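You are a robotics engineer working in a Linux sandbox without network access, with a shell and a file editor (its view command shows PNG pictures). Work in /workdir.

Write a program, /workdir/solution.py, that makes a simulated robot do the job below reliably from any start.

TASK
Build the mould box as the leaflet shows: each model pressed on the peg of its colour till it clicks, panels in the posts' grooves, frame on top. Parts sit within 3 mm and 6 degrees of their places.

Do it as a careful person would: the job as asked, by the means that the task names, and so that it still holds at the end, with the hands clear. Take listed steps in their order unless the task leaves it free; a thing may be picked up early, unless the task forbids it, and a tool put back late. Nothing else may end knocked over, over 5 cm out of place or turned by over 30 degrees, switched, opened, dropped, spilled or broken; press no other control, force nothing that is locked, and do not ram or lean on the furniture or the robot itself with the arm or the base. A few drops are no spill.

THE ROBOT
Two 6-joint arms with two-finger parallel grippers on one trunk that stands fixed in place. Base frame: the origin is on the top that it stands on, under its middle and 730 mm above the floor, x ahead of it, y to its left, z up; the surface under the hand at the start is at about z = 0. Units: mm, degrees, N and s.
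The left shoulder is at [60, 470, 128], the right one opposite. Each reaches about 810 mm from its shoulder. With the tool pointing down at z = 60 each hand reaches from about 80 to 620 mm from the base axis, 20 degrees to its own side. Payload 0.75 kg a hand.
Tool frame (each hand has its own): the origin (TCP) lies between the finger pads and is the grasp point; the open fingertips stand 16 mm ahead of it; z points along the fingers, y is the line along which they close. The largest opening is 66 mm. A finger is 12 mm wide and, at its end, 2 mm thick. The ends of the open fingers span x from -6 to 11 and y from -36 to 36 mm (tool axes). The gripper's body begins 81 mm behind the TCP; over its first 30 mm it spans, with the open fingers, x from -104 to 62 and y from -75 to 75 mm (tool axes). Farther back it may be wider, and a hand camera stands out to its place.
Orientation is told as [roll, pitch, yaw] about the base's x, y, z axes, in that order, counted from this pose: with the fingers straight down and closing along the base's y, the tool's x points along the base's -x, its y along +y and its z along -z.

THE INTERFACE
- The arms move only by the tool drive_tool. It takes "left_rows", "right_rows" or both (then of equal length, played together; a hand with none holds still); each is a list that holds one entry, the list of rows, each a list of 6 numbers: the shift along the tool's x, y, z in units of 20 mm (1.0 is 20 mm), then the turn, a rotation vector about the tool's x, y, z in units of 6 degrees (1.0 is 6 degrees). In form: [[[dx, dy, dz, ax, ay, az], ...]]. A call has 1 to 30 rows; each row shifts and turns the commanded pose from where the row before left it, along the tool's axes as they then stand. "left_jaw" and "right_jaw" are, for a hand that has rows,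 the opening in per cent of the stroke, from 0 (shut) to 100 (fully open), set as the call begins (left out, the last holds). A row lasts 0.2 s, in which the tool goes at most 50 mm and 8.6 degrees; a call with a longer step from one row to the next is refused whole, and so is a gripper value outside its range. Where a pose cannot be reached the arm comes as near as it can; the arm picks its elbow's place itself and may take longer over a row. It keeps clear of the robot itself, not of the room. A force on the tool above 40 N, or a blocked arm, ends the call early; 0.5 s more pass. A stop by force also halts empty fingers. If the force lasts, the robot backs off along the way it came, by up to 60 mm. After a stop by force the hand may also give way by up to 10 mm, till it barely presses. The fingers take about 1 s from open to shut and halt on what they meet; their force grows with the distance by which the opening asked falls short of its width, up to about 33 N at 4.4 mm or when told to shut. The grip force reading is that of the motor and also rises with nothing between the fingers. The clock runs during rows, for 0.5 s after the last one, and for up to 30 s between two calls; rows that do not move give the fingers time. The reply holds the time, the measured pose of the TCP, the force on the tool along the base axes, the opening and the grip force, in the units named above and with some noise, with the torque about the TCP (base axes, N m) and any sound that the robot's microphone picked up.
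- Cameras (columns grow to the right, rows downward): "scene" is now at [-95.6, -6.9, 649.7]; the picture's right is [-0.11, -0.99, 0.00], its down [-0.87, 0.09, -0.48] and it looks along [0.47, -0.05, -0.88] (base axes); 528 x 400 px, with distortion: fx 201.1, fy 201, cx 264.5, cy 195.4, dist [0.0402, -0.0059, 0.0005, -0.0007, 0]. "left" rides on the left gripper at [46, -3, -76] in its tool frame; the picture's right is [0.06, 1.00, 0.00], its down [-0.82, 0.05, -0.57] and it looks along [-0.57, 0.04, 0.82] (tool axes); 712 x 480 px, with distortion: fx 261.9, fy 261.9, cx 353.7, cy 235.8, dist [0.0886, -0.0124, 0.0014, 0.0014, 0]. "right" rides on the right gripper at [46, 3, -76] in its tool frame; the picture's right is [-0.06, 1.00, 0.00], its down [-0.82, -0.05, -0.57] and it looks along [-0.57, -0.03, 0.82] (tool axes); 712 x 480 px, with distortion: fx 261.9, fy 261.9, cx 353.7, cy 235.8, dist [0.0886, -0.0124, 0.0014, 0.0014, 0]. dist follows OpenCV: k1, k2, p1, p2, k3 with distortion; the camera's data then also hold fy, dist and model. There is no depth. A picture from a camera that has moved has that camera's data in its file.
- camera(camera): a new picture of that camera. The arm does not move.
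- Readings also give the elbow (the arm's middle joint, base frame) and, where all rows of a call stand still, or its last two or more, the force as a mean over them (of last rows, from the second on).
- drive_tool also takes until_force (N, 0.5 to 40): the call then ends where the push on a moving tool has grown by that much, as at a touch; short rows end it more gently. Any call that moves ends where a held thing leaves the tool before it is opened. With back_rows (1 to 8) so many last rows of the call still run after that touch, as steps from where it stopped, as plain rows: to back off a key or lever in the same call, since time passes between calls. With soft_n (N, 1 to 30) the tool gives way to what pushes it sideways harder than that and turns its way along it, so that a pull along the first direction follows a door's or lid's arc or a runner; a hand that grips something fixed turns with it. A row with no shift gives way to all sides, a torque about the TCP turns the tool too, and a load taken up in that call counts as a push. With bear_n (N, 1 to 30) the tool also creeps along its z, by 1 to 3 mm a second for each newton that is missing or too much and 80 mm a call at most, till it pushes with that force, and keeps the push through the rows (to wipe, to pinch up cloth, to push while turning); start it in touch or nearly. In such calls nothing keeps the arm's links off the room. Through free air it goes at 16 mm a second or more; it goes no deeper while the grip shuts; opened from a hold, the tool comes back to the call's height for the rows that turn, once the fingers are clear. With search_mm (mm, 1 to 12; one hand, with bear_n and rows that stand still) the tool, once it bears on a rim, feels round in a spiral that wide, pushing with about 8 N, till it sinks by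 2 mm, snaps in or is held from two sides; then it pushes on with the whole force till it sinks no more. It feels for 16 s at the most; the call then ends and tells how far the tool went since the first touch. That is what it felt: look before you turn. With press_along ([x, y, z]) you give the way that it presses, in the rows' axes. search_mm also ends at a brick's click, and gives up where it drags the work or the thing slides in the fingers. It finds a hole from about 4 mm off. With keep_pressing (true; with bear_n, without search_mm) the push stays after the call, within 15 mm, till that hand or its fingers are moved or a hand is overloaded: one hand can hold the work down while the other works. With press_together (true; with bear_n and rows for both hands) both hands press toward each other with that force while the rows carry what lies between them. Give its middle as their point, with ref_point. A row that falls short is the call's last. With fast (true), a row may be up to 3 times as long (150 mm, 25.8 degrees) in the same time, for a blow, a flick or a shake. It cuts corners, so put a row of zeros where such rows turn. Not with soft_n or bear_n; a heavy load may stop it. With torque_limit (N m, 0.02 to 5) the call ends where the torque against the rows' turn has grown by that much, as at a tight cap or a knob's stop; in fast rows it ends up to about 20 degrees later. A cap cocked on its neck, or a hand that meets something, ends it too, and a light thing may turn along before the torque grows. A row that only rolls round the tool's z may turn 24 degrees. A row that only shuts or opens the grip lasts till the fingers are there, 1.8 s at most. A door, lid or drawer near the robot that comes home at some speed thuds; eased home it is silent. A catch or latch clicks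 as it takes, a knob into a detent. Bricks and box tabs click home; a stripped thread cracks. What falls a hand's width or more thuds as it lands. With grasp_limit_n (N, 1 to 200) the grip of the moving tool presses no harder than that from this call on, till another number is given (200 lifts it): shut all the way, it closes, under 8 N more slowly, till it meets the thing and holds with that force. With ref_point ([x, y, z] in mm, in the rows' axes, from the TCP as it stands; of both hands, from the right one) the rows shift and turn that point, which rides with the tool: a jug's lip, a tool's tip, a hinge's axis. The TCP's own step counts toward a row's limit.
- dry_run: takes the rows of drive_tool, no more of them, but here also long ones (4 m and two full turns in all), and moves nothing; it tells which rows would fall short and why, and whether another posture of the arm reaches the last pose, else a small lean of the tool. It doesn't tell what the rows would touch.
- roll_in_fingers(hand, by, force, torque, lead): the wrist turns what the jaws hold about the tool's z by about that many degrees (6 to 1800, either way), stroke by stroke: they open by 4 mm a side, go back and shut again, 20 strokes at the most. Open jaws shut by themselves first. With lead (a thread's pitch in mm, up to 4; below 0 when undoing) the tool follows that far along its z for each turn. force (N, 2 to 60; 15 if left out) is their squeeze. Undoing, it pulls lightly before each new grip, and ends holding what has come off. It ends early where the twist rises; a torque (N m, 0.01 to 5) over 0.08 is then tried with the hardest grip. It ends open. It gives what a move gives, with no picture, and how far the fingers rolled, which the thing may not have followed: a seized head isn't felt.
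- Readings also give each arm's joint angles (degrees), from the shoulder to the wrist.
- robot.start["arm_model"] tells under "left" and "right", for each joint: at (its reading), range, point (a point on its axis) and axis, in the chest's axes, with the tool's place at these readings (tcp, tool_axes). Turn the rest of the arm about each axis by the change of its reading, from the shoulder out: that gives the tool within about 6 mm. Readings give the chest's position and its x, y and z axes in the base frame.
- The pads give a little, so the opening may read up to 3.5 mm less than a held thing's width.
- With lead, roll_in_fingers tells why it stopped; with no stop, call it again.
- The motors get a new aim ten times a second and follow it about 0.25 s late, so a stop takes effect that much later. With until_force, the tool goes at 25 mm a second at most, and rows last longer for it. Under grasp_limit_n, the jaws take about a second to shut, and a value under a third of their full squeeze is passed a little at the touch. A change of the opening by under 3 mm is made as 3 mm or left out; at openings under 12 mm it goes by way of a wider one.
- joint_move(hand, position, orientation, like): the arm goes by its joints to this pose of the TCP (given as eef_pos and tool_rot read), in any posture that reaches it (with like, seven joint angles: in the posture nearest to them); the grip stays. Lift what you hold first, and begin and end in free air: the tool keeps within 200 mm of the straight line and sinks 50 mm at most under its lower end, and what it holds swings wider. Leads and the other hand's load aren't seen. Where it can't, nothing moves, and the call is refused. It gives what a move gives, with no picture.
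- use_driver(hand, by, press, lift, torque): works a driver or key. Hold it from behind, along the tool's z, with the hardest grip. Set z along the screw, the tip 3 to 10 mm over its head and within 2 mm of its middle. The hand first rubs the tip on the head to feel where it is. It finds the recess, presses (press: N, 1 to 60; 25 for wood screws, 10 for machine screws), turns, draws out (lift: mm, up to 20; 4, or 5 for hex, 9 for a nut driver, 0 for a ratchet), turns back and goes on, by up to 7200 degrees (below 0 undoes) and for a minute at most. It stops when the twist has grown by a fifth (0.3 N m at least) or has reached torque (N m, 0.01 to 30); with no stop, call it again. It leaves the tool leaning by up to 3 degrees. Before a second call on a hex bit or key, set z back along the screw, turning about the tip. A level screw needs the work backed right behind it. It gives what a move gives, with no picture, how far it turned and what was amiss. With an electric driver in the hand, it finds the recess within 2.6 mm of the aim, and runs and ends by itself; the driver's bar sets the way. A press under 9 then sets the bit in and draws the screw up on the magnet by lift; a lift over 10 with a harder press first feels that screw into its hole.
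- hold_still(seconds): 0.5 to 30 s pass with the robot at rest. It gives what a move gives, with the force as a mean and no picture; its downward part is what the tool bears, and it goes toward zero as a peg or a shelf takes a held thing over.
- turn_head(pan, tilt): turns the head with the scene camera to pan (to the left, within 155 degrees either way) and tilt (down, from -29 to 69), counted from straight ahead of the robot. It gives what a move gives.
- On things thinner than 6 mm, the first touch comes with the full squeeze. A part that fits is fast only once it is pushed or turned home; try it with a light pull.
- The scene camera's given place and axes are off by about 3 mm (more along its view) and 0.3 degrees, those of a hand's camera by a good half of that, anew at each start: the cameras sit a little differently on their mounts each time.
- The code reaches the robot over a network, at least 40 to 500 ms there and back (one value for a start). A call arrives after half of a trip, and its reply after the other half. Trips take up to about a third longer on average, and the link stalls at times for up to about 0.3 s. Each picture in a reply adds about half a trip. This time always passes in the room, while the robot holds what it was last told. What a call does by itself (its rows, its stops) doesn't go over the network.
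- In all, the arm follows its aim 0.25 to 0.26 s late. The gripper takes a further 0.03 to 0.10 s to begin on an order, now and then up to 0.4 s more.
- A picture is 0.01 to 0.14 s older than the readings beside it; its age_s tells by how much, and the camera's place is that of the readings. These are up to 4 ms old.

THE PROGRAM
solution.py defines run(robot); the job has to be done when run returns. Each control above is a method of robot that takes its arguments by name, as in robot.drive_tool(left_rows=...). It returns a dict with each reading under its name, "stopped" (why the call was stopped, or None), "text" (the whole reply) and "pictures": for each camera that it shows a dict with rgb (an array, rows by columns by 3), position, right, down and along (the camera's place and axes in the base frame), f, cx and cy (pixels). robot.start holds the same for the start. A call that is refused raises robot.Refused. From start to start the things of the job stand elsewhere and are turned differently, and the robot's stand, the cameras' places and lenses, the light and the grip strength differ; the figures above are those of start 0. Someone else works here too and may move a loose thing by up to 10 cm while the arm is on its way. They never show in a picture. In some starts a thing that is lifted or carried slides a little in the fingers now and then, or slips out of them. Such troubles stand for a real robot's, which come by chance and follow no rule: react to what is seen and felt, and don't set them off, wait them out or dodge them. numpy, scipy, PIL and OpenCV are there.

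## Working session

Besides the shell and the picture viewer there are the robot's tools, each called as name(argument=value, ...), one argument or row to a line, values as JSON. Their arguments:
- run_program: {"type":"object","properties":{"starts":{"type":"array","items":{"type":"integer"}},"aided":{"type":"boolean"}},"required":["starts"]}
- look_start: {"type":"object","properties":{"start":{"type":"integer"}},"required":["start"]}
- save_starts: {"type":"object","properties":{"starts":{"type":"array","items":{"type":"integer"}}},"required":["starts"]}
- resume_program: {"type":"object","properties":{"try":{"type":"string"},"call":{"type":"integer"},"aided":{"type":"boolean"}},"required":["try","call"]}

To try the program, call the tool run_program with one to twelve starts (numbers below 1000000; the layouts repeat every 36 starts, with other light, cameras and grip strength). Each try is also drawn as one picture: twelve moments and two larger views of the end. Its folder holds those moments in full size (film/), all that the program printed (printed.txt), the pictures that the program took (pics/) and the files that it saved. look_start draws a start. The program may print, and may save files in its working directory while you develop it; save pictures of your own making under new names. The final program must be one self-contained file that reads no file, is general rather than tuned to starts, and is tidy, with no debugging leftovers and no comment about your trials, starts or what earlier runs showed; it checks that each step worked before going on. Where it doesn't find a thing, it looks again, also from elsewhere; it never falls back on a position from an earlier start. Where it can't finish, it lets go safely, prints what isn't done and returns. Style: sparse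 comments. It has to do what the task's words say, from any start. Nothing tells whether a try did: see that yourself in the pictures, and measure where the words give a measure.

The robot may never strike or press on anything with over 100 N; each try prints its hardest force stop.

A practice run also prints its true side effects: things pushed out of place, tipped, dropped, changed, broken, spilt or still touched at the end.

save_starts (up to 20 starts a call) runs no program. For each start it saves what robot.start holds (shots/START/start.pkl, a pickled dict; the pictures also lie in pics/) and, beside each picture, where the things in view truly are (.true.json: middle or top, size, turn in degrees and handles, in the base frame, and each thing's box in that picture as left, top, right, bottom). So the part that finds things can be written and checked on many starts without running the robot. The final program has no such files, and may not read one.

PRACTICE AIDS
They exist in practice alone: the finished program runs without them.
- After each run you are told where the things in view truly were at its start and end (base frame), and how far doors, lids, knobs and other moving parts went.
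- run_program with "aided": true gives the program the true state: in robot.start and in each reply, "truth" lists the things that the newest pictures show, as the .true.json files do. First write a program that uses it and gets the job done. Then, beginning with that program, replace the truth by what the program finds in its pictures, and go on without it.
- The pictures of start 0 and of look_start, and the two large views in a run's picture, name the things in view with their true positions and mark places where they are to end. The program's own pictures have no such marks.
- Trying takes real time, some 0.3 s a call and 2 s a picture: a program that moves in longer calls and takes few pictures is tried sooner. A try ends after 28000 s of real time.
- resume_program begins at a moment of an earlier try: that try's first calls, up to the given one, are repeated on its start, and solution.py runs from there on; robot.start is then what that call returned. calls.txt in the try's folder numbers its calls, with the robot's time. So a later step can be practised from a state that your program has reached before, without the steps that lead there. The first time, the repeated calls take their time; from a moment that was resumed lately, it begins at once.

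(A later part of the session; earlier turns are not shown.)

```bash
cd /workdir; cat src/f_arm.py src/g_job.py
```

```text
# ---------------------------------------------------------------- the arms

PLAY = np.array([0.09, 1.08, 0.39, 0.11, 0.08, 0.07])  # degrees that a joint trails its command
SCATTER = np.array([0.07, 0.2, 0.16, 0.15, 0.13, 0.2])  # how far it ends from where it is sent
# degrees that a joint sags, per metre of lever of the elbow, the wrist, the TCP and a point beside it
SAG = np.array([[0, 0, 0, 0], [0.37, 1.83, 0.8, 0], [0, 1.46, 0.17, 0], [0, 0, 2.7, -0.7], [0, 0, 1.66, -0.43], [0, 0, 1.58, -1.58]])
STIFFNESS = np.array([43, 255, 230, 78, 37, 10])  # N m per radian
ROW = np.array([20, 20, 20, 6, 6, 6])


class Dropped(Trouble):
    """The part is no longer between the fingers."""

    def __init__(self, arm):
        super().__init__(f"the {arm.held.kind.name} slipped out of the fingers")
        self.arm = arm


class Unreachable(Trouble):
    """The arm can't take the posture q."""

    def __init__(self, arm, q):
        super().__init__(f"the {arm.side} arm can't get there")
        self.arm, self.q = arm, q


def eased(count):
    t = np.linspace(0, 1, count + 1)[1:]
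    return 0.35 * t + 0.65 * t * t * (3 - 2 * t)


class Arm:
    """One arm. Its joints read with offsets and trail their commands; q and T are its true posture and tool pose."""

    def __init__(self, robot, side):
        self.robot, self.side, self.sign = robot, side, 1 if side == "right" else -1
        self.offsets, self.bias, self.play = np.zeros(6), np.zeros(6), PLAY.copy()
        self.doubt = np.array([np.diag([0.004 + 0.03 * p * p, 0.02 * p * p]) for p in PLAY])
        self.held, self.opening, self.parked, self.calibrated = None, 66, False, False
        self.clicked, self.shunned = False, []
        self.take(robot.start)
        facing = (inv(self.T) @ camera_pose(robot.start["pictures"][side]))[:3, :3]
        self.mount = self.nominal_mount = pose(facing, (46.5, 2.8 * self.sign, -76))
        self.command = self.reading
        self.anchor()

    @property
    def q(self):
        return self.reading + self.offsets

    @property
    def T(self):
        return forward(self.sign, self.q)

    @property
    def span(self):
        """The fingers' opening, to the nearest millimetre."""
        return round(max(self.width, 0))

    def take(self, reply):
        """Merges the told pose and the told joint angles into one reading."""
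        R = Rotation.from_euler("xyz", reply[self.side + "_tool_rot"], degrees=True).as_matrix()
        self.told = pose(R, reply[self.side + "_eef_pos"]) @ DOWN
        q = np.delete(reply[self.side + "_joint angles"], 2)
        J, weight = jacobian(self.sign, q, self.told[:3, 3]), np.repeat([0.15, 0.2], 3)
        miss = change(forward(self.sign, q), self.told)
        self.reading = q + np.linalg.solve(J.T @ (J * weight[:, None]) + np.eye(6), J.T @ (weight * miss))
        self.force = np.array(reply.get(self.side + "_mean force", reply[self.side + "_force"]))
        self.width = reply[self.side + "_grip_width"]
        self.clicked |= any(sound in str(reply.get("heard")) for sound in ("snap", "click"))

    def anchor(self):
        """Sets the robot's command to where the tool is, so that it is known."""
        turned = Rotation.from_matrix((self.told @ DOWN)[:3, :3]).as_euler("xyz", degrees=True)
        with contextlib.suppress(self.robot.Refused):
            reply = self.robot.joint_move(hand=self.side, position=self.told[:3, 3].tolist(), orientation=turned.tolist())
            self.command = inverse(self.sign, self.told)
            self.take(reply)

    def drive(self, commands, opening=None):
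        path = [self.command]
        for command in commands:
            step = untwist(inv(forward(self.sign, path[-1])) @ forward(self.sign, command))
            path += list(np.linspace(path[-1], command, int(max(norm(step[:3]) / 48, norm(step[3:]) / 8.4)) + 2)[1:])
        poses = forward(self.sign, path)
        rows = [(untwist(step) / ROW).round(7).tolist() for step in inv(poses[:-1]) @ poses[1:]]
        self.opening = self.opening if opening is None else opening
        jaw = {} if opening is None else {self.side + "_jaw": float(opening / 0.66)}
        for first in range(0, len(rows), 30):
            reply = self.robot.drive_tool(**{self.side + "_rows": [rows[first:first + 30]]}, **jaw)
            self.take(reply)
            self.command, jaw = inverse(self.sign, self.told) if reply["stopped"] else path[min(first + 30, len(rows))], {}
            trace(self, reply, len(rows))  # DBG
            if not reply["stopped"] and "out of reach" in reply["text"]:
                self.anchor()
                raise Unreachable(self, commands[-1] + self.offsets)
            if self.held and (self.width < 0.4 * self.held.gripped or "left the tool" in str(reply["stopped"])):
                raise Dropped(self)
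            if reply["stopped"]:
                raise Trouble(f"the {self.side} arm was stopped: {reply['stopped']}")

    def holding(self, q):
        """The command that keeps a posture, in the middle of each joint's play."""
        _, _, elbow, _, wrist, tool = links(self.sign, q)
        levers = [np.degrees(jacobian(self.sign, q, T[:3, 3])[2]) / 1000 for T in (elbow, wrist, tool, tool @ shift(100))]
        return q - self.offsets + self.bias + (SAG.T * levers).sum(0)

    def send(self, postures, opening=None, free=True, bend=0.0):
        """Passes through the postures with each joint led by its play, and takes the lead back at the end."""
        commands, way, steps = [], np.zeros(6), np.diff([self.q, *postures], axis=0)
        if within_limits(np.array(postures)).min() < min(within_limits(self.q), -6) - 0.5:
            raise Unreachable(self, postures[-1])
        for posture, step in zip(postures, steps):
            way = np.where(abs(step) > 2e-3, np.sign(step), way)
            commands.append(self.holding(posture) + way * self.play + bend)
        last = commands[-1]
        self.drive(commands + [last, last, last - way * self.play], opening)
        lags(self, last - self.reading, way, steps, free, posture)  # DBG
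        if free:
            self.learn(posture - self.q, way, steps)

    def learn(self, short, way, steps):
        """Corrects each joint's sag and play by how far it fell short."""
        gone = abs(steps.sum(0))
        for j in np.flatnonzero(way):
            doubt = self.doubt[j] + np.diag([1, 0.25]) * (0.1 + PLAY[j]) ** 2 * (0.002 + min(norm(gone), 60) / 3000)
            H = np.array([1, way[j]])
            gain = doubt @ H / (H @ doubt @ H + (0.08 + SCATTER[j]) ** 2 + (0.06 * steps[-1, j]) ** 2)
            self.doubt[j] = doubt - np.outer(gain, H @ doubt)
            self.bias[j], self.play[j] = np.array([self.bias[j], self.play[j]]) + gain * np.clip(short[j], -0.6, 0.6)
        self.play = np.clip(self.play, 0.3 * PLAY, 2 * PLAY)

    def jaws(self, opening):
        self.drive([self.command], opening)

    def follow(self, legs, opening=None):
        """Goes along each leg (postures), slowing at the corners."""
        postures = []
        for leg in legs:
            leg = np.vstack([np.linspace(a, b, 12, endpoint=False) for a, b in zip(leg, leg[1:])] + [leg[-1]])
            T = forward(self.sign, leg)
            turns = Rotation.from_matrix(T[1:, :3, :3] @ T[:-1, :3, :3].transpose(0, 2, 1)).magnitude()
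            effort = np.maximum(norm(np.diff(T[:, :3, 3], axis=0), axis=1) / 30, np.degrees(turns) / 6.2)
            effort = np.r_[0, np.cumsum(np.maximum(effort, abs(np.diff(leg, axis=0)).max(1) / 7))]
            if effort[-1] > 0.05:
                postures += list(np.array([np.interp(eased(int(effort[-1]) + 2) * effort[-1], effort, joint) for joint in leg.T]).T)
        self.send(postures or [self.q], opening)

    def bend(self, point, force):
        """How far each joint's spring has to be wound for a point of the tool to exert the force."""
        return np.degrees(np.degrees(force @ jacobian(self.sign, self.q, apply(self.T, point))[:3]) / 1000 / STIFFNESS)

    def glide(self, goals, point, pace=7, free=True, push=(0, 0, 0)):
        """Takes a point of the tool in straight lines through the places that the goals give it."""
        at, postures = shift(*point), []
        levers = norm(jacobian(self.sign, self.q, apply(self.T, point))[:3], axis=0)
        stops = [T @ at for T in [self.T, *goals]]
        for start, end in zip(stops, stops[1:]):
            whole = change(start, end)
            swept = levers @ abs(inverse(self.sign, end @ inv(at)) - inverse(self.sign, start @ inv(at)))
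            shares = eased(int(max(norm(whole[:3]) / pace, norm(whole[3:]) / 3, swept / 5 / pace)) + 1)
            postures += [inverse(self.sign, nudge(start, whole * t) @ inv(at)) for t in shares]
        self.send(postures, free=free, bend=self.bend(point, np.array(push)))

    def settle(self, goal, point, weight, tolerance):
        """Brings a point of the tool close to where the goal has it, sparing joints whose help isn't worth their play.

        weight: what a millimetre along, and a degree round, each of the world's axes counts for."""
        at, weight = shift(*point), np.array(weight)
        for _ in range(4):
            miss = change(self.T @ at, goal @ at) * weight
            if norm(miss) < tolerance:
                break
            if norm(miss) > 5:
                self.glide([goal], point)
                continue
            J, options = jacobian(self.sign, self.q, apply(self.T, point)) * weight[:, None], []
            for used in itertools.product((1, 0), repeat=6):
                A = J * used
                step, risk = np.linalg.solve(A.T @ A + 1e-3 * np.eye(6), A.T @ miss), SCATTER * norm(A, axis=0)
                options.append((norm(miss - A @ step) ** 2 + risk @ risk + 0.02 * step @ step, step))
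            step = min(options, key=lambda option: option[0])[1]
            if not step.any():
                break
            self.send([self.q + step])

    def bear(self, point, force, sideways=(0, 0)):
        self.glide([shift(z=-0.5) @ self.T], point, free=False, push=(*sideways, -force))

    def relax(self):
        self.send([self.q], free=False)


def calibration(arm, sightings, marks):
    """Joint offsets, the camera's seat and the marks' places that best explain what the hand's camera saw."""

    def unpack(x):
        places = {mark: nudge(T, np.r_[d[:3], 0, 0, d[3]]) for (mark, T), d in zip(marks.items(), x[12:].reshape(-1, 4))}
        return x[:6], arm.nominal_mount @ twist(x[6:12]), places

    def misses(x):
        offsets, mount, places = unpack(x)
        return np.concatenate([weight @ change(forward(arm.sign, reading + offsets) @ mount @ seen, places[mark])
                               for mark, reading, seen, weight in sightings] + [x / spread])

    spread = np.r_[2, 2, 2, 3, 3, 4, 1.5, 1.5, 2.2, 0.3, 0.3, 0.3, np.tile([4, 4, 0.4, 1.5], len(marks))]
    solved = least_squares(misses, np.zeros(len(spread)), x_scale=spread, loss="soft_l1", f_scale=2, max_nfev=40)
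    return *unpack(solved.x), norm(solved.fun[:6 * len(sightings)].reshape(-1, 6), axis=1)


# ---------------------------------------------------------------- knowing where things are

AREA = (-50, 570, -500, 455)
FAIR = 0.42  # the least share of a shape's edges that a picture has to show
QUARTERS = rz([0, 90, 180, 270])
RESTING = (15, 15, 1.2, 0.6, 0.6, 15)
UNCALIBRATED = (20, 20, 15, 4, 4, 6)
OWN_BULK = [corners_of(piece) for piece in PLINTHS + MAST]


class Lost(Trouble):
    """A thing isn't where it was last seen."""


class Thing:
    """A thing on the table, or on its holder: the base, the slotted block or an arm."""

    def __init__(self, kind, T, holder=None):
        self.kind, self.seat, self.studied, self.share, self.votes = kind, None, False, 1.0, np.zeros(4)
        self.grip, self.gripped, self.taken, self.missed = None, 0.0, None, []
        self.regrip, self.doubted, self.setbacks = False, False, 0
        self.put(T, holder)

    def put(self, T, holder=None):
        self.holder, self.local = holder, T if holder is None else inv(holder.T) @ T

    @property
    def T(self):
        return self.local if self.holder is None else self.holder.T @ self.local

    @property
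    def middle(self):
        return apply(self.T, self.kind.shape.middle)


def aligned(kind, T, like):
    """Of the poses that look the same as T, the one nearest to like."""
    poses = T @ (kind.same if len(kind.shape.lines) else rz(np.arange(360)))
    return poses[np.einsum("kij,ij,i->k", poses[:, :3, :3], like[:3, :3], [1, 1, 20]).argmax()]


class Table:
    """The things on the table, as far as the cameras have shown them."""

    def __init__(self, robot):
        self.robot, self.things, self.phantoms, self.unsure = robot, [], [], True
        self.whites = {name: white_of(picture) for name, picture in robot.start["pictures"].items()}
        self.arms = [Arm(robot, "right"), Arm(robot, "left")]

    def of_kind(self, kind):
        return [thing for thing in self.things if thing.kind is kind]

    def the(self, kind):
        if not self.of_kind(kind):
            raise Lost(f"no {kind.name} is in sight")
        return self.of_kind(kind)[0]

    @property
    def base(self):
        return self.the(BASE)

    def missing(self):
        return [kind for kind in [BASE, RACK] + ORDER if len(self.of_kind(kind)) < max(len(kind.seats), 1)]

    def other(self, arm):
        return self.arms[arm is self.arms[0]]

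    def assembly(self, thing, kinds=ORDER):
        """The shape of the thing with the parts that sit on it, and all these."""
        riders = [other for other in self.things if other.holder is thing and other.kind in kinds]
        if not riders:
            return thing.kind.shape, [thing]
        return Group([(thing.kind.shape, np.eye(4))] + [(other.kind.shape, other.local) for other in riders]), [thing] + riders

    def picture(self, camera):
        return self.robot.camera(camera=camera)["pictures"][camera]

    def furnish(self, view, arms):
        view.blockers = [(arm, finger_shape(arm.width), arm.T) for arm in arms]
        view.blockers += [(thing, thing.kind.shape, thing.T) for thing in self.things]
        return view

    def overview(self):
        picture = self.picture("scene")
        return self.furnish(View(picture, camera_pose(picture), self.whites["scene"]), self.arms)

    def look(self, arm):
        picture = self.picture(arm.side)
        return self.furnish(View(picture, arm.T @ arm.mount, self.whites[arm.side]), [arm])

    def covered(self, view, but):
        """What of the picture is taken up by the robot and by other known things."""
        hulls = [apply(T, hull) for owner, shape, T in view.blockers if owner not in but for hull in shape.hulls]
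        balls = []
        for arm in self.arms:
            balls += [*np.c_[arm_balls(arm.sign, arm.q)], *np.c_[apply(arm.T, BODY[:, :3]), BODY[:, 3]]]
        ahead = [ball for ball in balls if (ball[:3] - view.T[:3, 3]) @ view.T[:3, 2] > 2.5 * ball[3] + 40]
        return view.cover(hulls + OWN_BULK, ahead)

    def candidates(self, view, kind, but, area=AREA):
        """Where the kind's colour shows, best first; it counts for less at the table's rim, where other things lie."""
        spots = view.spots(*kind.patch, area, self.covered(view, but))
        return sorted(((score / (1 + (x > 520 or y > 400)), np.array([x, y])) for score, (x, y) in spots), key=lambda spot: -spot[0])

    def locate(self, view, thing, place, rests, slack=RESTING):
        """The best fit of the thing lying about that place, turned any way."""
        shape, but = self.assembly(thing)
        size = norm(thing.kind.shape.high[:2]) if thing.kind in (BASE, RACK, FRAME, *PANELS) else 18
        step = np.clip(170 * view.scale(np.r_[place, 20]) / size, 4, 12)
        poses = [shift(*place) @ rz(a) @ rest for rest in rests for a in np.arange(0, 360, step)]
        found = track(view, shape, poses, 60 if thing.kind is RACK else 6 + 0.3 * thing.kind.patch[1], slack, but)
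        twins = [about(apply(found.T, shape.middle), rz(a)) @ found.T for a in (90, 180, 270)]
        found = best_of([found] + [track(view, shape, [T], 3, slack, but) for T in twins if found.length])
        if thing.kind is BASE:
            red, yellow = (view.tint(c, apply(found.T, [(x, y, 2) for x in (-38, 38) for y in (-6, 6)])) for c in ("red", "yellow"))
            if (red - yellow) @ [1, 1, -1, -1] < 0:
                found.T = found.T @ rz(180)
        return found

    def seek(self, view, thing, span=9, slack=RESTING):
        """The thing in a hand's picture: where it was, or else anywhere near."""
        (shape, but), kind, found = self.assembly(thing), thing.kind, Fit(thing.T)
        if thing.studied:
            poses = [about(thing.middle, rz(a)) @ thing.T for a in (0, -3, 3, -6, 6)]
            found = track(view, shape, poses, span, slack, but)
        x, y, _ = thing.middle
        for rests in (kind.rests[:1], kind.rests[1:]):
            if found.share < kind.sure and rests and thing.holder is None:
                area = max(x - 140, AREA[0]), min(x + 140, AREA[1]), max(y - 140, AREA[2]), min(y + 140, AREA[3])
                places = [place for score, place in self.candidates(view, kind, but, area)[:3] if score > 0.06]
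                if kind is POST:
                    others = [other.middle[:2] for other in self.of_kind(POST) if other is not thing]
                    places = [place for place in places if all(norm(place - other) > 20 for other in others)]
                    places = sorted(places, key=lambda place: norm(place - (x, y)))[:2]
                found = best_of([found] + [self.locate(view, thing, place, rests, slack) for place in places])
        show(view, kind.name, shape, found, but)  # DBG
        if found.share < FAIR:
            raise Lost(f"the {kind.name} isn't where it was")
        found.T = aligned(kind, found.T, thing.T)
        return found

    def see_base(self, view):
        """The base's pose as this picture has it, which also takes up what the calibration leaves."""
        base, slack = self.base, (4, 4, 1.5, 0.5, 0.5, 1.5)
        for shape, but in (self.assembly(base), self.assembly(base, MODELS)):
            found = best_of([fit([view], shape, base.T, slack, but), track(view, shape, [base.T], 8, slack, but)])
            show(view, "base", shape, found, but, change(base.T, found.T))  # DBG
            if found.share > FAIR:
                base.put(levelled(found.T, BASE_TOP))
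                return found.T
        raise Lost("the base isn't where it was")

    def weigh_grooves(self, view, post, T):
        """Adds this view's word on which way the post's grooves face; tells whether that has turned it."""
        twins = [fit([view], POST.shape, twin, (1, 1, 1, 0.6, 0.6, 2), [post], reaches=(2.5, 1.5, 1.5)) for twin in T @ QUARTERS]
        post.votes += [view.evidence(POST.shape, twin.T, [post]) for twin in twins]
        note("votes", post.votes - post.votes.max())  # DBG
        best = post.votes.argmax()
        post.local, post.votes = post.local @ QUARTERS[best], np.roll(post.votes, -best)
        return best != 0

    def sight(self, view, thing):
        """Brings the thing's pose up to date; tells how far off that was."""
        holder, before = thing.holder, thing.T
        if holder:
            self.see_base(view) if holder.kind is BASE else self.sight(view, holder)
            before = thing.T
            found = fit([view], thing.kind.shape, before, (1.5, 1.5, 0.7, 1, 1, 1), [thing])
            show(view, thing.kind.name, thing.kind.shape, found, [thing])  # DBG
            thing.put(found.T if found.share > FAIR else before, holder)
        else:
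            found = self.seek(view, thing)
            thing.put(found.T)
        if thing.kind is POST:
            thing.put(min(thing.T @ QUARTERS, key=lambda T: norm(change(before, T))), holder)
            thing.votes *= norm(change(before, thing.T)) < 10
            self.weigh_grooves(view, thing, thing.T)
        thing.studied, thing.share = True, found.share
        return change(before, thing.T)

    def survey_large(self, view, kind):
        known = self.of_kind(kind)
        if known and known[0].holder:
            return
        thing = known[0] if known else Thing(kind, shift(x=-900))
        if not known:
            self.things += [thing] + [Thing(panel, thing.T @ T, thing) for panel, T in SLOTS if kind is RACK]
        shape, but = self.assembly(thing)
        if kind is LEAFLET:
            found = track(view, shape, [shift(480, -40) @ rz(a) for a in range(-9, 10, 3)], 180, RESTING, self.things)
        else:
            places = [place for _, place in self.candidates(view, kind, but)[:3]]
            found = best_of(self.locate(view, thing, place, kind.rests) for place in places)
        show(view, kind.name, shape, found, but)  # DBG
        if found.share < 0.3:
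            if not known:
                self.things = [other for other in self.things if other not in but]
        elif not known or norm(change(thing.T, aligned(kind, found.T, thing.T))) > 9:
            thing.put(levelled(found.T, kind.rests[0][2, 3]))
            thing.studied = True

    def survey_small(self, view, kind, least, loose=()):
        """Adds the likeliest places for parts that are missing, and forgets those of the loose that aren't there."""
        wanted = len(kind.seats) - len(self.of_kind(kind)) + len(loose)
        places = [place for score, place in self.candidates(view, kind, loose)
                  if score > least and all(norm(place - other) > 15 for other in self.phantoms)][:wanted]
        note("spots", kind.name, [(round(float(s), 2), p) for s, p in self.candidates(view, kind, loose)[:wanted + 2]])  # DBG
        for thing in loose:
            near = [place for place in places if norm(place - thing.middle[:2]) < 16]
            if near:
                places = [place for place in places if place is not near[0]]
            else:
                self.things.remove(thing)
        self.things += [Thing(kind, shift(*place) @ kind.rests[0]) for place in places]

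    def survey(self):
        view = self.overview()
        for kind in (LEAFLET, BASE, RACK, FRAME):
            self.survey_large(self.furnish(view, self.arms), kind)
        for kind in ORDER[:-1]:
            loose = [thing for thing in self.of_kind(kind) if thing.holder is None]
            self.survey_small(self.furnish(view, self.arms), kind, 0.07, loose)
        check(self)  # DBG

    def bulk(self, but=None):
        pieces = [piece for thing in self.things if thing is not but for piece in moved(thing.T, thing.kind.bulk)]
        if not self.of_kind(LEAFLET):
            pieces += [box(-100, 600, -500, 500, 0, 80)] + moved(shift(435) @ ry(26.5), [box(0, 200, -300, 400, 0, 310)])
        return MAST + SURROUNDINGS + pieces

    def space(self, arm, but=None, as_is=False):
        """The arm's room, with the other arm parked or else as it is."""
        other = self.other(arm)
        if as_is and not other.parked:
            beside = [drum(r, z - r, z + r, x, y) for x, y, z, r in limb_at(other.sign, other.q, other.span)]
        else:
            beside = [box(190, 410, 385 * arm.sign, 555 * arm.sign, 200, 480)]
        return Space(arm, self.bulk(but or arm.held) + beside)

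    def free_spots(self, thing, rests):
        """Places to set the thing down, with a penalty for each."""
        kind = thing.kind
        cells = np.array([(x, y, 20.0) for x in range(90, 480, 40) for y in range(-320, 330, 40)])
        gaps = Bulk(self.bulk(thing) + PLINTHS).gap(cells[:, None], norm(kind.shape.high[None, :2], axis=1))
        turned = [rz(a) @ rest for rest in rests for a in range(0, 180 if kind is FRAME else 360, 45)]
        aim = (thing.middle[:2] + self.base.middle[:2]) / 2
        spots = [(norm(cell[:2] - aim) / 300 + (40 - gap) / 30 + 0.3 * RANDOM.random(), shift(*cell[:2]) @ rest)
                 for cell, gap in zip(cells, gaps) if gap > 22 for rest in turned + [np.eye(4)] * (kind in MODELS)]
        return sorted(spots, key=lambda spot: spot[0])[:150]
```

```bash
cd /workdir; cat src/h_work.py
```

```text
# ---------------------------------------------------------------- looking, taking and carrying

EVEN = (1, 1, 1, 0.5, 0.5, 0.5)
PADS = (PAD_MIDDLE, 0, 8)


class Bench(Table):
    def travel(self, arm, goal, opening=None, short=0.0):
        """Up, across and down to the goal, or to short above it."""
        space, load = self.space(arm, as_is=True), None
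        widest = max(arm.opening, opening or 0)
        if arm.held:
            points = np.vstack([arm.held.kind.shape.lines[:, :3], arm.held.kind.shape.corners])
            points = apply(arm.held.local, points[::len(points) // 60 + 1])
            load, widest = np.c_[points, np.full(len(points), 2.0)], arm.span
        up, over = space.above(arm.T, widest), space.above(goal, widest)
        route = space.route(inverse(arm.sign, up), inverse(arm.sign, over), widest, load)
        legs = [line(arm.sign, arm.T, up), route, line(arm.sign, over, shift(z=min(short, (over - goal)[2, 3])) @ goal)]
        arm.parked = False
        if opening is not None and opening > arm.opening:
            arm.follow([legs.pop(0)])
        arm.follow(legs, opening)

    def park(self, arm):
        if not arm.parked:
            self.travel(arm, shift(300, -470 * arm.sign, 220) @ DOWN)
            arm.parked = True

    def use(self, sign):
        arm = self.arms[sign < 0]
        self.park(self.other(arm))
        return arm

    def look_round(self):
        """Surveys the table with the arms out of the way; for what is missing, from other angles and with the hands' cameras."""
        for arm in sorted(self.arms, key=lambda arm: arm.held is not None):
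            self.park(arm)
        for pan, tilt in ((0, 60), (-14, 52), (14, 67)):
            self.robot.turn_head(pan=pan, tilt=tilt)
            self.survey()
            if not self.missing():
                return
        for x, y in ((370, 200), (140, 200), (140, -200), (370, -200)):
            if self.missing() and not any(arm.held for arm in self.arms):
                view = self.view_of(np.array([x, y, 0]), 200, [])
                for kind in self.missing():
                    if kind in (BASE, RACK, FRAME):
                        self.survey_large(view, kind)
                    else:
                        self.survey_small(view, kind, 0.15)
        if self.missing():
            self.phantoms.clear()

    def calibrate(self, arm, marks):
        """Learns the arm's joint offsets and its camera's seat from views of things whose shapes are known."""
        self.use(arm.sign)
        places, sightings, taken, space = {mark: mark.T for mark in marks}, [], [], self.space(arm)
        options = {mark: [option for distance in (115, 165) for option in
                          zip(*space.viewpoints(mark.middle, distance, (0, 18, 34, 48), 35))] for mark in marks}
        for mark in [marks[i] for i in (0, 0, 1, 1, 1, 0, 0, 0, 1, 1)]:
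            if not options[mark]:
                continue

            def worth(option):
                T, q = option
                novelty = min([norm((q - other) * [0.7, 1, 1, 0.8, 1, 0.45]) for other in taken], default=T[2, 3] / 2)
                return min(novelty, 110) - 0.12 * abs(q - arm.q).max() - 1.1 * max(0, angle_between(T[:3, 2], (0, 0, -1)) - 20)

            T, q = max(options[mark], key=worth)
            taken.append(q)
            self.travel(arm, T, 66)
            view = self.look(arm)
            try:
                found = self.seek(view, mark, 40 if len(sightings) < 2 else 20, UNCALIBRATED)
            except Lost:
                continue
            if norm(change(mark.T, found.T) * [1, 1, 1, 3, 3, 3]) > 55:
                sightings = [sighting for sighting in sightings if sighting[0] is not mark]
                places[mark] = levelled(found.T, mark.T[2, 3])
            weight = inv(np.linalg.cholesky(found.spread + np.diag(np.repeat([0.3, 0.1], 3) ** 2)))
            sightings.append((mark, arm.reading, inv(view.T) @ found.T, weight))
            arm.offsets, arm.mount, solved, misses = calibration(arm, sightings, places)
            note("calibration", arm.side, mark.kind.name, arm.offsets, untwist(inv(arm.nominal_mount) @ arm.mount), misses, [T[:3, 3] for T in solved.values()])  # DBG
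            for thing, T in solved.items():
                thing.put(T)
            if len(sightings) >= 7:
                break
        if len(sightings) < 5 or np.sort(misses)[-2] > 4:
            arm.offsets, arm.mount = np.zeros(6), arm.nominal_mount
            raise Lost(f"the {arm.side} arm's views don't agree")
        arm.calibrated = True

    def view_of(self, target, distance, shun):
        """Brings an empty hand's camera to look at the target, from another side than the postures in shun."""
        options = []
        for arm in (arm for arm in self.arms if not arm.held):
            for T, q in zip(*self.space(arm).viewpoints(target, distance, (0, 18, 34, 48))):
                cost = angle_between(T[:3, 2], (0, 0, -1)) / 14 + abs(q[5]) / 120 + abs(q - arm.q).max() / 200 + arm.parked
                cost += norm(target[:2] - (60, -470 * arm.sign)) / 150 + max(0, 1 - within_limits(q) / 15)
                options.append((cost + sum(4 * (norm(q - other) < 70) for other in shun), arm, T, q))
        if not options:
            raise Lost("no hand can get a view there")
        _, arm, T, q = min(options, key=lambda option: option[0])
        shun.append(q)
        self.travel(self.use(arm.sign), T, 66)
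        return self.look(arm)

    def study(self, thing):
        """Finds the thing's exact pose; what doesn't look like it from two sides is forgotten."""
        shun = []
        for last in (False, True):
            try:
                self.sight(self.view_of(thing.middle, 75 + thing.kind.shape.radius, shun), thing)
            except Lost:
                continue
            if last or thing.share >= thing.kind.sure:
                return
            thing.studied = False
        self.phantoms.append(thing.middle[:2])
        self.things.remove(thing)
        raise Lost(f"the {thing.kind.name} isn't where it seemed to be")

    def plan(self, thing):
        kind, arm, best = thing.kind, thing.holder, Carry(np.inf)
        lying = max(kind.rests, key=lambda rest: rest[2, :3] @ thing.T[2, :3])
        spots = self.free_spots(thing, kind.rests[:1] + [lying] * (kind is POST and lying is not kind.rests[0]))
        seats = {i: self.base.T @ T for i, T in enumerate(kind.seats) if all(other.seat != i for other in self.of_kind(kind))}
        present = [thing.grip.altered(T=inv(thing.local))] if arm in self.arms else []
        for grips in (kind.grips, kind.grips + kind.makeshifts):
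            if best.cost > 2 * RELAY:
                grips = [grip.altered(cost=grip.cost + 4 * sum(T is grip.T for T in thing.missed)) for grip in grips]
                planner = Planner(kind, [self.space(each, thing) for each in self.arms], grips + present)
                source = planner.holding(arm.sign, thing.T) if present else planner.table(thing.T, 40)
                best = min(best, planner.plan(thing.T, source, seats, spots, thing.regrip), key=lambda carry: carry.cost)
                note("plan", kind.name, best.cost, *([best.sign, best.seat, best.goal[:3, 3], "lean", angle_between((thing.T @ best.hold)[:3, 2], (0, 0, -1)), angle_between((best.goal @ best.hold)[:3, 2], (0, 0, -1)), best.onward and angle_between((best.goal @ best.onward.hold)[:3, 2], (0, 0, -1))] if best.grip else []))  # DBG
        if not np.isfinite(best.cost):
            raise Trouble(f"no way to bring the {kind.name} to its place")
        return best

    def grasp(self, arm, thing, carry, T):
        """Goes in from the backed pose and shuts the fingers on the part at T."""
        goal, grip = T @ carry.hold, carry.grip
        try:
            arm.glide([goal @ shift(z=-7)], PADS, pace=10)
            arm.settle(goal, PADS, EVEN, 0.9)
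        except Unreachable:
            if norm(change(arm.T, goal)) > 4:
                raise
        if grip.on_table:
            arm.glide([shift(z=-3) @ goal], PADS, pace=2, free=False)
        arm.jaws(0)
        note("gripped", arm.width, grip.width, untwist(inv(goal) @ arm.T))  # DBG
        if abs(arm.width + 1.2 - grip.width) > grip.slack:
            thing.missed.append(grip.T)
            arm.jaws(grip.opening)
            arm.glide([arm.T @ BACKED], PADS, free=False)
            thing.studied = thing.holder is not None
            raise Trouble(f"the fingers missed the {thing.kind.name}")
        slid = untwist(inv(arm.T) @ goal) * [1, 0, 1, 0, 1, 0]
        thing.holder, thing.local, thing.gripped, thing.grip = arm, twist(slid) @ inv(carry.hold), arm.width, grip
        arm.held, thing.taken, thing.regrip, thing.doubted = thing, thing.local, False, False

    def pick(self, thing, carry):
        arm, before, kind = self.use(carry.sign), thing.T, thing.kind
        self.travel(arm, before @ carry.hold @ BACKED, carry.grip.opening)
        view = self.look(arm)
        try:
            if norm(self.sight(view, thing)[:3]) < 5 and kind in MODELS:
                thing.put(fit([view], kind.shape, thing.T, (1, 1, 0.8, 0.6, 0.6, 2), [thing], before).T, thing.holder)
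        except Lost:
            if not thing.doubted or thing.holder:
                thing.studied, thing.doubted = thing.holder is not None, True
                raise
        off = change(before @ carry.hold, thing.T @ carry.hold)
        if max(norm(off[:3]), norm(off[3:])) > 12 or thing.share < kind.sure - 0.05 and not thing.doubted:
            thing.studied, thing.doubted = thing.holder is not None, True
            raise Trouble(f"the {kind.name} doesn't lie as it did")
        self.grasp(arm, thing, carry, thing.T)
        arm.glide([shift(z=24) @ arm.T], PADS, pace=6, free=not carry.grip.on_table)
        return arm

    def pass_over(self, giver, carry):
        """Passes the held part to the other hand in mid air."""
        thing, onward, taker = giver.held, carry.onward, self.other(giver)
        self.travel(self.use(giver.sign), carry.goal @ inv(thing.local))
        swung, opening = self.check_hold(self.look(giver), giver), thing.grip.opening
        if abs(swung) > 10 or gap_between(hand_at(giver.T, opening), hand_at(thing.T @ onward.hold, onward.grip.opening)) < 8:
            raise Trouble(f"the {thing.kind.name} has slid in the fingers")
        self.travel(taker, thing.T @ onward.hold @ BACKED, onward.grip.opening)
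        view = self.furnish(self.look(taker), self.arms).in_hand(taker.T)
        found = track(view, thing.kind.shape, [inv(taker.T) @ thing.T], 5, (2, 3, 2, 1.5, 1.5, 1.5), [thing])
        show(view, "offered", thing.kind.shape, found, [thing], change(inv(taker.T) @ thing.T, found.T))  # DBG
        self.grasp(taker, thing, onward, taker.T @ found.T if found.share > FAIR else thing.T)
        giver.held = None
        giver.jaws(opening)
        giver.glide([giver.T @ shift(z=-45)], PADS, free=False)

    def check_hold(self, view, arm):
        """Measures how the part sits in the fingers; tells by how many degrees it has swung."""
        thing, own = arm.held, view.in_hand(arm.T)
        if thing.kind in PANELS:
            others = [apply(other.T, other.kind.shape.corners) for other in self.things if other.kind in PANELS and other is not thing]
            found, slid = refit_held(own, thing, (0.5, 1, 0.5, 1, 0.5, 1), edge_on_handicap(view, arm.T, thing, others))
        else:
            found, slid = refit_held(own, thing, (1.5, 1, 1, 1, 2, 1))
        swung = untwist(found.T @ inv(thing.local))[4]
        show(own, "held " + thing.kind.name, thing.kind.shape, found, [thing], apply(found.T, thing.kind.shape.middle) - apply(thing.local, thing.kind.shape.middle), untwist(found.T @ inv(thing.local))[3:], "SLID" * slid)  # DBG
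        if found.share > 0.2:
            thing.local, thing.taken = found.T, found.T if slid else thing.taken
        self.furnish(view, [arm])
        if thing.kind is POST and self.weigh_grooves(view, thing, thing.T):
            thing.taken = thing.local
            raise Trouble("the post's grooves face another way than it seemed")
        return swung

    def lead(self, arm, poses, **how):
        """Takes the held part through the poses."""
        local = arm.held.local
        arm.glide([T @ inv(local) for T in poses], local[:3, 3], **how)

    def bring(self, arm, T, tolerance=1.0):
        local = arm.held.local
        arm.settle(T @ inv(local), local[:3, 3], arm.held.kind.weight, tolerance)

    def let_go(self, arm, T, holder=None):
        thing, arm.held = arm.held, None
        thing.put(T, holder)
        arm.relax()
        arm.jaws(thing.grip.opening)
        arm.glide([shift(z=34) @ arm.T], PADS, pace=9)

    def set_down(self, arm, goal):
        thing = arm.held
        self.travel(arm, shift(z=22) @ goal @ inv(thing.local))
        self.check_hold(self.look(arm), arm)
        self.bring(arm, shift(z=5) @ goal)
        self.lead(arm, [shift(z=-3) @ goal], pace=2.5, free=False)
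        note("set down", change(goal, thing.T), arm.force)  # DBG
        self.let_go(arm, goal)
        self.sight(self.look(arm), thing)

    def put_away(self, arm):
        """Sets the held part down on any free place."""
        thing = arm.held
        goals = np.array([spot @ same for _, spot in self.free_spots(thing, thing.kind.rests) for same in thing.kind.same])
        costs = self.space(self.use(arm.sign)).rate(goals @ inv(thing.local), thing.grip.opening, 40)
        if not np.isfinite(costs.min()):
            raise Trouble(f"no free place for the {thing.kind.name}")
        self.set_down(arm, goals[costs.argmin()])
```

```bash
cd /workdir; cat src/i_job.py; cat dev/tail.py; cat dev/plans2.py
```

```text
# ---------------------------------------------------------------- the job

LEANING = [rx(a) @ ry(-b) for a in (0, 8) for b in (0, 8)]  # a post upright, and pushed away from its grooves


def on_corner(corner, inset, z, tilt):
    """A post leaning over one corner of its foot, with that corner so far inside the socket's."""
    across = np.array([*corner, 0.0])
    return shift(*(11.5 - inset) * across[:2], z) @ twist(np.r_[0, 0, 0, np.cross((0, 0, tilt), across) / norm(across)]) @ shift(*-11 * across)


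def on_end(half, beyond, z, drop, near=0.0, far=0.0):
    """A panel with its end at half so far beyond its place and lower by drop than the far one, and each end so far aside."""
    yaw, tilt = np.degrees(np.arcsin(np.array([near - far, drop]) / 2 / half))
    return shift(half + np.sign(half) * beyond, near, z) @ rz(yaw) @ ry(tilt) @ shift(-half)


class Job(Bench):
    def see_seat(self, arm, place):
        view = self.look(arm)
        self.check_hold(view, arm)
        return self.see_base(view) @ place

    def handiest(self, arm, options, poses_of, need=1.0):
        """The options that the arm can carry out, the easiest first."""
        space, thing = self.space(arm), arm.held
        costs = [space.rate(np.array(poses_of(option)) @ inv(thing.local), thing.grip.width, 0, need).max() for option in options]
        note("handiest", np.array(costs))  # DBG
        return [options[i] for i in np.argsort(costs) if np.isfinite(costs[i])]

    def enter_straight(self, arm, seat, attempt):
        """Straight down, then round the place in light touches, till the tips of pegs or pins lead the part in."""
        thing, entry = arm.held, arm.held.kind.entry
        aims = [shift(*rz(137.5 * k)[:2, 0] * 0.5 * k ** 0.5) @ seat for k in range(attempt, attempt + 9, 2)]
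        self.bring(arm, shift(z=entry + 4) @ aims[0], 0.9)
        note("hover", change(seat, arm.held.T))  # DBG
        for aim in aims:
            self.lead(arm, [shift(z=min(change(seat, thing.T)[2], entry) - 4.5) @ aim], pace=2.5, free=False)
            note("touch", change(seat, aim)[:2], change(seat, thing.T), arm.force)  # DBG
            if change(seat, thing.T)[2] < entry - 3:
                return self.lead(arm, [shift(*change(seat, thing.T)[:2], -1) @ seat], pace=2.5, free=False)

    def enter_socket(self, arm, seat, attempt):
        """A post dips one corner into the socket, slides into the socket's corner and rights itself there."""
        corners = self.handiest(arm, list(rectangle(1, 1)), lambda corner: [seat @ on_corner(corner, 0, 4, 10)])
        if not corners or attempt > 3:
            return self.enter_straight(arm, seat, attempt - 4 * bool(corners))
        corner = corners[attempt % min(len(corners), 2)]
        inset, over, push = 3.5 + attempt / 2, 1.5 + attempt / 2, seat[:3, :2] @ corner * 0.6
        self.bring(arm, seat @ on_corner(corner, inset, SOCKET + 4, 10), 1.2)
        note("hover", corner, change(seat @ on_corner(corner, inset, SOCKET + 4, 10), arm.held.T))  # DBG
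        self.lead(arm, [seat @ on_corner(corner, inset, SOCKET - 7.5, 10)], pace=3, free=False)
        note("dipped", apply(inv(seat) @ arm.held.T, [*11 * corner, 0]) * [*corner, 1], arm.force)  # DBG
        self.lead(arm, [seat @ on_corner(corner, -over, 0.5, 9), seat @ on_corner(corner, -0.5, -1, 2)], pace=1.5, free=False, push=push)
        note("cornered", apply(inv(seat) @ arm.held.T, [*11 * corner, 0]) * [*corner, 1], arm.force)  # DBG
        self.lead(arm, [shift(z=-2) @ seat], pace=2, free=False)

    def enter_grooves(self, arm, seat, attempt):
        """A panel finds each groove from the side, where the posts give way, before it goes down."""
        thing = arm.held
        halves = [thing.kind.shape.high[0], thing.kind.shape.low[0]]
        halves = self.handiest(arm, halves, lambda half: [seat @ on_end(half, 0, 45, 21)]) or halves
        half = halves[attempt % len(halves)]
        self.lead(arm, [seat @ on_end(half, -9, 62, 21)])
        self.bring(arm, seat @ on_end(half, -9, 45, 21), 1.2)
        note("hover", half, change(seat @ on_end(half, -9, 45, 21), thing.T))  # DBG
        sweep = [(beyond, 45, 21, y, -y) for beyond, y in ((-3.5, 0), (-2.5, 3.5), (-1.5, -3.5), (-0.5, 3), (1, 0))]
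        self.lead(arm, [seat @ on_end(half, *step) for step in sweep + [(6.5, 46, 10), (7, 45, 0)]], pace=2.5, free=False)
        note("levelled", change(seat, thing.T), arm.force)  # DBG
        sweep = [(3.5, 45, 0), (2.5, 45, 3.5), (1.5, 45, -4), (0.5, 44, 4), (0, 41, -3), (0, 37, 1.5), (0, 33, 0)]
        self.lead(arm, [seat @ on_end(half, beyond, z, 0, far=y) for beyond, z, y in sweep], pace=1.5, free=False)
        note("centred", change(seat, thing.T), arm.force)  # DBG
        if change(seat, thing.T)[2] < 40 and abs(self.check_hold(self.look(arm), arm)) < 4:
            self.lead(arm, [shift(z=-2) @ seat], pace=5, free=False)

    def press_home(self, arm, seat):
        """Presses a model till it clicks or slides in the fingers, easing off what pushes it sideways; other parts only lightly."""
        thing, sideways, model = arm.held, np.zeros(2), arm.held.kind in MODELS
        for force in range(5, 36, 5) if model else (4, 8):
            if arm.clicked or arm.force[2] > 18 or norm(arm.force) > 29 or change(seat, thing.T)[2] < (-1.8 if model else force / 3.3):
                break
            arm.bear(thing.local[:3, 3], force, sideways)
            sideways += 0.35 * arm.force[:2] * (norm(arm.force[:2]) > 6)
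            note("bear", force, change(seat, thing.T), arm.force, arm.clicked)  # DBG

    def is_home(self, arm, seat, attempt):
        """A panel, which the camera sees edge-on, may hang lower in the fingers than it seems, and so stop high each time."""
        kind, off = arm.held.kind, change(seat, arm.held.T)
        if kind in MODELS:
            return arm.clicked
        return off[2] < 3.2 + 1.5 * min(attempt, 2) * (kind in PANELS) and norm(off[:2]) < 4 and norm(off[3:]) < 5

    def insert(self, arm, index):
        thing = arm.held
        kind, place = thing.kind, thing.kind.seats[index]
        enter = {POST: self.enter_socket, LONG: self.enter_grooves, SHORT: self.enter_grooves}.get(kind, self.enter_straight)
        short = 56 if kind is POST else 20 if kind in MODELS else 0
        self.travel(self.use(arm.sign), shift(z=kind.entry + 20) @ self.base.T @ place @ inv(thing.local), short=short)
        if short:
            view = self.look(arm)
            if view.edges(BASE.shape, self.base.T, [self.base])[3].sum() > 500:
                self.see_base(view)
            self.lead(arm, [shift(z=kind.entry + 20) @ self.base.T @ place], pace=12)
        for attempt in range(4 if kind in PANELS else 6):
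            checkpoint(self, kind)  # DBG
            seat = self.see_seat(arm, place)
            if not self.handiest(arm, [shift(z=-3.8 * (kind in MODELS)) @ self.base.T @ place], lambda T: [T], -2):
                break
            arm.clicked = False
            try:
                enter(arm, seat, attempt)
            except Unreachable:
                break
            note("entered", attempt, change(seat, thing.T), arm.force, arm.clicked)  # DBG
            if change(seat, thing.T)[2] < min(kind.entry - 2, 6):
                self.press_home(arm, seat)
            if self.is_home(arm, seat, attempt):
                thing.seat = index
                self.let_go(arm, self.base.T @ place, self.base)
                return self.check_wall(thing) if kind in PANELS else self.check_seated(self.look(arm), thing)
            arm.relax()
            self.lead(arm, [shift(z=kind.entry + 18 - change(seat, thing.T)[2]) @ thing.T], free=False)
        thing.regrip = True
        raise Trouble(f"the {kind.name} won't go into its place as it is held")

    def seen_seated(self, view, base, thing):
        """Whether the picture shows the part in its seat, and its fit."""
        seat = base @ thing.kind.seats[thing.seat]
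        found = best_of(fit([view], thing.kind.shape, seat @ T, (2, 2, 3, 3, 3, 3), [thing]) for T in LEANING[:4 if thing.kind is POST else 1])
        off = change(seat, found.T)
        show(view, "seated " + thing.kind.name, thing.kind.shape, found, [thing], off)  # DBG
        return found.share > 0.7 * thing.kind.sure and norm(off[:2]) < 3 and abs(off[2]) < 5 and norm(off[3:]) < 5, found

    def check_seated(self, view, thing):
        """A part that neither this view nor another shows in its seat has to be taken again."""
        kind, (good, found) = thing.kind, self.seen_seated(view, self.see_base(view), thing)
        if not good:
            view = self.view_of(thing.middle, 75 + kind.shape.radius, [arm.q for arm in self.arms])
            good, found = self.seen_seated(view, self.see_base(view), thing)
        if good and not (kind is POST and self.weigh_grooves(view, thing, found.T)):
            return
        thing.seat = None
        if found.share < FAIR:
            self.things.remove(thing)
            raise Lost(f"the {kind.name} isn't in its place")
        if not good:
            thing.put(found.T, self.base)
        raise Trouble(f"the {kind.name} isn't sitting right")

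    def check_wall(self, panel):
        """A panel that has missed a groove stands high and wedges its posts apart."""
        view = self.view_of(panel.middle, 75 + panel.kind.shape.radius, [])
        base = self.see_base(view)
        for post in sorted(self.of_kind(POST), key=lambda post: norm(post.middle - panel.middle))[:2]:
            found = self.seen_seated(view, base, post)[1]
            if found.share > FAIR and angle_between(found.T[:3, 2], base[:3, 2]) > 5:
                panel.seat = None
                panel.put(shift(z=5) @ panel.T, self.base)
                raise Trouble(f"the {panel.kind.name} has missed a groove")
        self.check_seated(view, panel)

    def inspect(self):
        """Looks the walls over from up to three sides, and closely at each part that none of these views shows in its seat."""
        doubtful, shun = [thing for thing in self.things if thing.seat is not None and thing.kind not in MODELS], []
        while doubtful and len(shun) < 3:
            view = self.view_of(self.base.middle + (0, 0, 45), 130, shun)
            base = self.see_base(view)
            doubtful = [thing for thing in doubtful if not self.seen_seated(view, base, thing)[0]]
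        for thing in doubtful:
            self.attempt(self.check_seated, view, thing)

    def deliver(self, arm, carry):
        thing = arm.held
        if carry.onward:
            self.pass_over(arm, carry)
        elif carry.seat is None:
            self.set_down(self.use(arm.sign), carry.goal)
        else:
            seat = self.base.T @ thing.kind.seats[carry.seat]
            thing.local, thing.taken = (T @ inv(carry.goal) @ seat for T in (thing.local, thing.taken))
            self.insert(arm, carry.seat)

    def advance(self, kind):
        """Takes one part of this kind a step nearer to its seat."""
        waiting = [thing for thing in self.of_kind(kind) if thing.seat is None]
        if not waiting:
            raise Lost(f"no {kind.name} is in sight")
        thing = max(waiting, key=lambda thing: (thing.holder in self.arms, thing.holder is self.base, -thing.setbacks // 3,
                                                thing.studied and not thing.holder, abs(thing.middle[1])))
        try:
            if thing.holder in self.arms:
                return self.deliver(thing.holder, self.plan(thing))
            if not thing.studied and not thing.holder:
                self.study(thing)
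            carry = self.plan(thing)
            self.deliver(self.pick(thing, carry), carry)
        except Trouble:
            thing.setbacks += 1
            raise

    def prepare(self):
        for arm, kind in zip(self.arms, (FRAME, RACK)):
            if not arm.calibrated:
                self.calibrate(arm, [self.base, self.the(kind)][::arm.sign])

    def undone(self, kinds=ORDER):
        return [kind for kind in kinds if sum(thing.seat is not None for thing in self.of_kind(kind)) < len(kind.seats)]

    def attempt(self, step, *arguments):
        """Runs a step, after a look round if something was lost; tells whether it went well."""
        try:
            if self.unsure:
                self.look_round()
                self.unsure = False
            step(*arguments)
            return True
        except Exception as trouble:
            print(trouble)
            failed(self, trouble)  # DBG
            self.unsure |= isinstance(trouble, (Lost, Dropped))
            if isinstance(trouble, Unreachable):
                trouble.arm.shunned.append(trouble.q)
            if isinstance(trouble, Dropped):
                self.things.remove(trouble.arm.held)
                trouble.arm.held = None
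            return False

    def assemble(self, kinds):
        """Seats these kinds in their order, as long as the tries last; tells whether all are in."""
        kinds = [kind for kind in kinds if kind.name.split()[0] not in str(SKIP)]  # DBG
        tries = {kind: 9 + 4 * len(kind.seats) for kind in kinds}
        while (left := self.undone(kinds)) and tries[left[0]]:
            tries[left[0]] -= 1
            checkpoint(self, left[0])  # DBG
            self.attempt(self.advance, left[0])
        return not left

    def withdraw(self):
        """Sets down what the hands still hold and parks them."""
        self.unsure = False
        for arm in self.arms:
            if arm.held and not any(arm.held is None or self.attempt(self.put_away, arm) for _ in range(2)):
                arm.held = None
                self.attempt(arm.jaws, 66)
        for arm in self.arms:
            any(self.attempt(self.park, arm) for _ in range(3))

    def build(self):
        if any(self.attempt(self.prepare) for _ in range(5)) and self.assemble(ORDER[:-1]):
            self.attempt(self.inspect)
            self.assemble(ORDER)
        self.withdraw()
        print("Not done: " + ", ".join(kind.name for kind in self.undone()) if self.undone() else "The mould box is built.")


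def run(robot):
    Job(robot).build()


# ======== development only
import os as _os, threading as _th, pickle as _pk, time as _tm, traceback as _tb
np.set_printoptions(precision=2, suppress=True, linewidth=200)
_S = dict(t=0.0, n=0, pic=0, truth=None, fails=0, log=None, shown=0)


def _fmt(a):
    if isinstance(a, float):
        return f"{a:.2f}"
    if isinstance(a, (list, tuple)):
        return "[" + ", ".join(map(_fmt, a)) + "]"
    return str(a)


def note(*a):
    if _S["log"] is None:
        _S["log"] = open("log.txt", "w")
    _S["log"].write(f"{_S['n']:4d} {_S['t']:6.1f} " + " ".join(map(_fmt, a)) + "\n")
    _S["log"].flush()


def trace(arm, reply, n):
    extra = [l for l in reply["text"].split("\n") if not any(l.startswith(k) for k in ("time", "left_", "right_", "left joints", "right joints", "chest", "head"))]
    note("   .", arm.side[0], n, arm.T[:3, 3].round(1), "F", arm.force, "w", arm.width, reply["stopped"] or "", *extra)


def lags(arm, lag, way, steps, free, posture):
    _pk.dump((arm.sign, _S["n"], arm.reading, lag, way, steps.sum(0), steps[-1], free, posture - arm.q, arm.bias.copy(), arm.play.copy(), arm.force), _S.setdefault("lags", None) or _S.__setitem__("lags", open("lags.pkl", "wb")) or _S["lags"])
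    _S["lags"].flush()
    note("   . short", posture - arm.q, "way", way.astype(int), "cart", change(arm.T, forward(arm.sign, posture)))


def show(view, name, shape, found, but, *more):
    _S["shown"] += 1
    note("fit", _S["shown"], name, found.share, round(found.length), found.T[:3, 3], *more)
    uv = view.edges(shape, found.T, but)[1] if found.length else np.zeros((0, 2))
    _pk.dump((_S["n"], _S["cam"], name, found.share, uv), open(f"fit{_S['shown']:03d}.pkl", "wb"))


def check(job):
    names = {"base": "mould base", "post": "corner post", "frame": "tie frame", "long panel": "long side panel", "short panel": "short side panel", "leaflet": "mould box leaflet"}
    out = []
    for thing in job.things:
        true = [t for t in _S["truth"] or [] if t["name"] in (names.get(thing.kind.name, thing.kind.name), "model " + thing.kind.name)]
        d = min([norm(np.array(t["centre"][:2]) - thing.middle[:2]) for t in true], default=-1)
        out.append(f"{thing.kind.name}{thing.middle.round()}{heading(thing.T[:3, 0]):.0f}:{d:.0f}")
    note("world", *out)


class _Stop(BaseException):
    pass


_KINDS = {k.name: k for k in MODELS + [BASE, POST, FRAME, LEAFLET, LONG, SHORT, RACK]}


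class _Saver(_pk.Pickler):
    def persistent_id(self, o):
        if isinstance(o, Kind):
            return "kind:" + o.name
        if isinstance(o, _Spy):
            return "robot"
        if isinstance(o, type) and o in (Job, Arm, Thing, Grip):
            return "class:" + o.__name__

    def reducer_override(self, o):
        if isinstance(o, (Job, Arm, Thing, Grip)):
            return object.__new__, (type(o),), o.__dict__
        return NotImplemented


def _load(robot):
    class Loader(_pk.Unpickler):
        def persistent_load(self, key):
            return robot if key == "robot" else _KINDS[key[5:]] if key.startswith("kind") else globals()[key[6:]]
    path, n = RESUME.split(":")
    _S["n"] = int(n)
    job = Loader(open(f"/workdir/runs/{path}/state{n}.pkl", "rb")).load()
    job.robot = robot
    return job


def checkpoint(job, kind):
    note("==", kind.name)
    with open(f"state{_S['n']}.pkl", "wb") as f:
        _Saver(f).dump(job)
    if kind.name == STOP_AT:
        raise _Stop


def failed(job, trouble):
    note("!! TROUBLE", type(trouble).__name__, trouble)
    if not isinstance(trouble, Trouble):
        note(_tb.format_exc())
        print("BUG", _tb.format_exc()[-500:])
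    _S["fails"] += 1
    if _S["fails"] >= MAX_FAILS:
        raise _Stop


class _Spy:
    def __init__(self, robot):
        self.robot, self.start, self.Refused = robot, robot.start, robot.Refused
        self.file = open("replies.pkl", "wb")
        _pk.dump(dict(robot.start), self.file)

    def __getattr__(self, name):
        def call(**k):
            reply = getattr(self.robot, name)(**k)
            _S["n"] += 1
            _S["t"] = reply.get("time", _S["t"])
            if name == "camera":
                _S["cam"] = k["camera"]
                _S["truth"] = reply.get("truth")
            light = dict(reply)
            light["pictures"] = {c: {**p, "rgb": None} for c, p in reply.get("pictures", {}).items()}
            _pk.dump((name, k, light), self.file)
            self.file.flush()
            return reply
        return call


_run = run


def run(robot):
    def bite():
        print("WATCHDOG", flush=True)
        _os._exit(3)
    timer = _th.Timer(WATCHDOG, bite)
    timer.daemon = True
    timer.start()
    began = _tm.time()
    try:
        _load(_Spy(robot)).build() if RESUME else _run(_Spy(robot))
    except _Stop:
        print("stopped early")
    except Exception:
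        note(_tb.format_exc())
        print(_tb.format_exc()[-700:])
    print("calls", _S["n"], "sim", _S["t"], "real", round(_tm.time() - began), "cpu", round(_tm.process_time()))
# panels only: plans2.py FLIP starts...
from fake import *
flip=int(sys.argv[1])
if not flip:
    for k in PANELS: k.same=k.same[:2]
def desc(kind,hold):
    p=apply(hold,[PAD_MIDDLE,0,7]); z=hold[:3,2]
    return f'[{p[0]:.0f},{p[2]:.0f},{np.degrees(np.arctan2(z[0],-z[2])):.0f}]'
for s in map(int,sys.argv[2:]):
    j=fake(s); t0=time.time(); txt=[]
    for kind in ORDER[:4]:
        for i,t in enumerate(j.of_kind(kind)): t.seat=i; t.put(j.base.T@kind.seats[i],j.base)
    for kind in PANELS:
        for t in sorted(j.of_kind(kind),key=lambda t:-abs(t.middle[1])):
            hops=[]
            for hop in range(4):
                try: c=j.plan(t)
                except Trouble: hops.append('FAIL'); t.seat=[i for i in range(4) if i not in[u.seat for u in j.of_kind(kind)]][0]; t.put(j.base.T@kind.seats[t.seat],j.base); break
                hops.append(('R' if c.sign>0 else 'L')+f'{c.cost:.1f}'+('h' if c.onward else '')+desc(kind,c.hold)); t.put(c.goal); t.seat=c.seat
                if c.onward:
                    a=j.arms[c.onward.sign<0]; t.holder,t.local,t.grip=a,inv(c.onward.hold),c.onward.grip; a.reading=inverse(a.sign,c.goal@c.onward.hold)
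                if c.seat is not None: break
            if len(hops)>1 or hops==['FAIL'] or c.cost>3.5: txt.append(kind.name[:2]+':'+'>'.join(hops))
    print(s,' '.join(txt),f'{time.time()-t0:.0f}s',flush=True)
```

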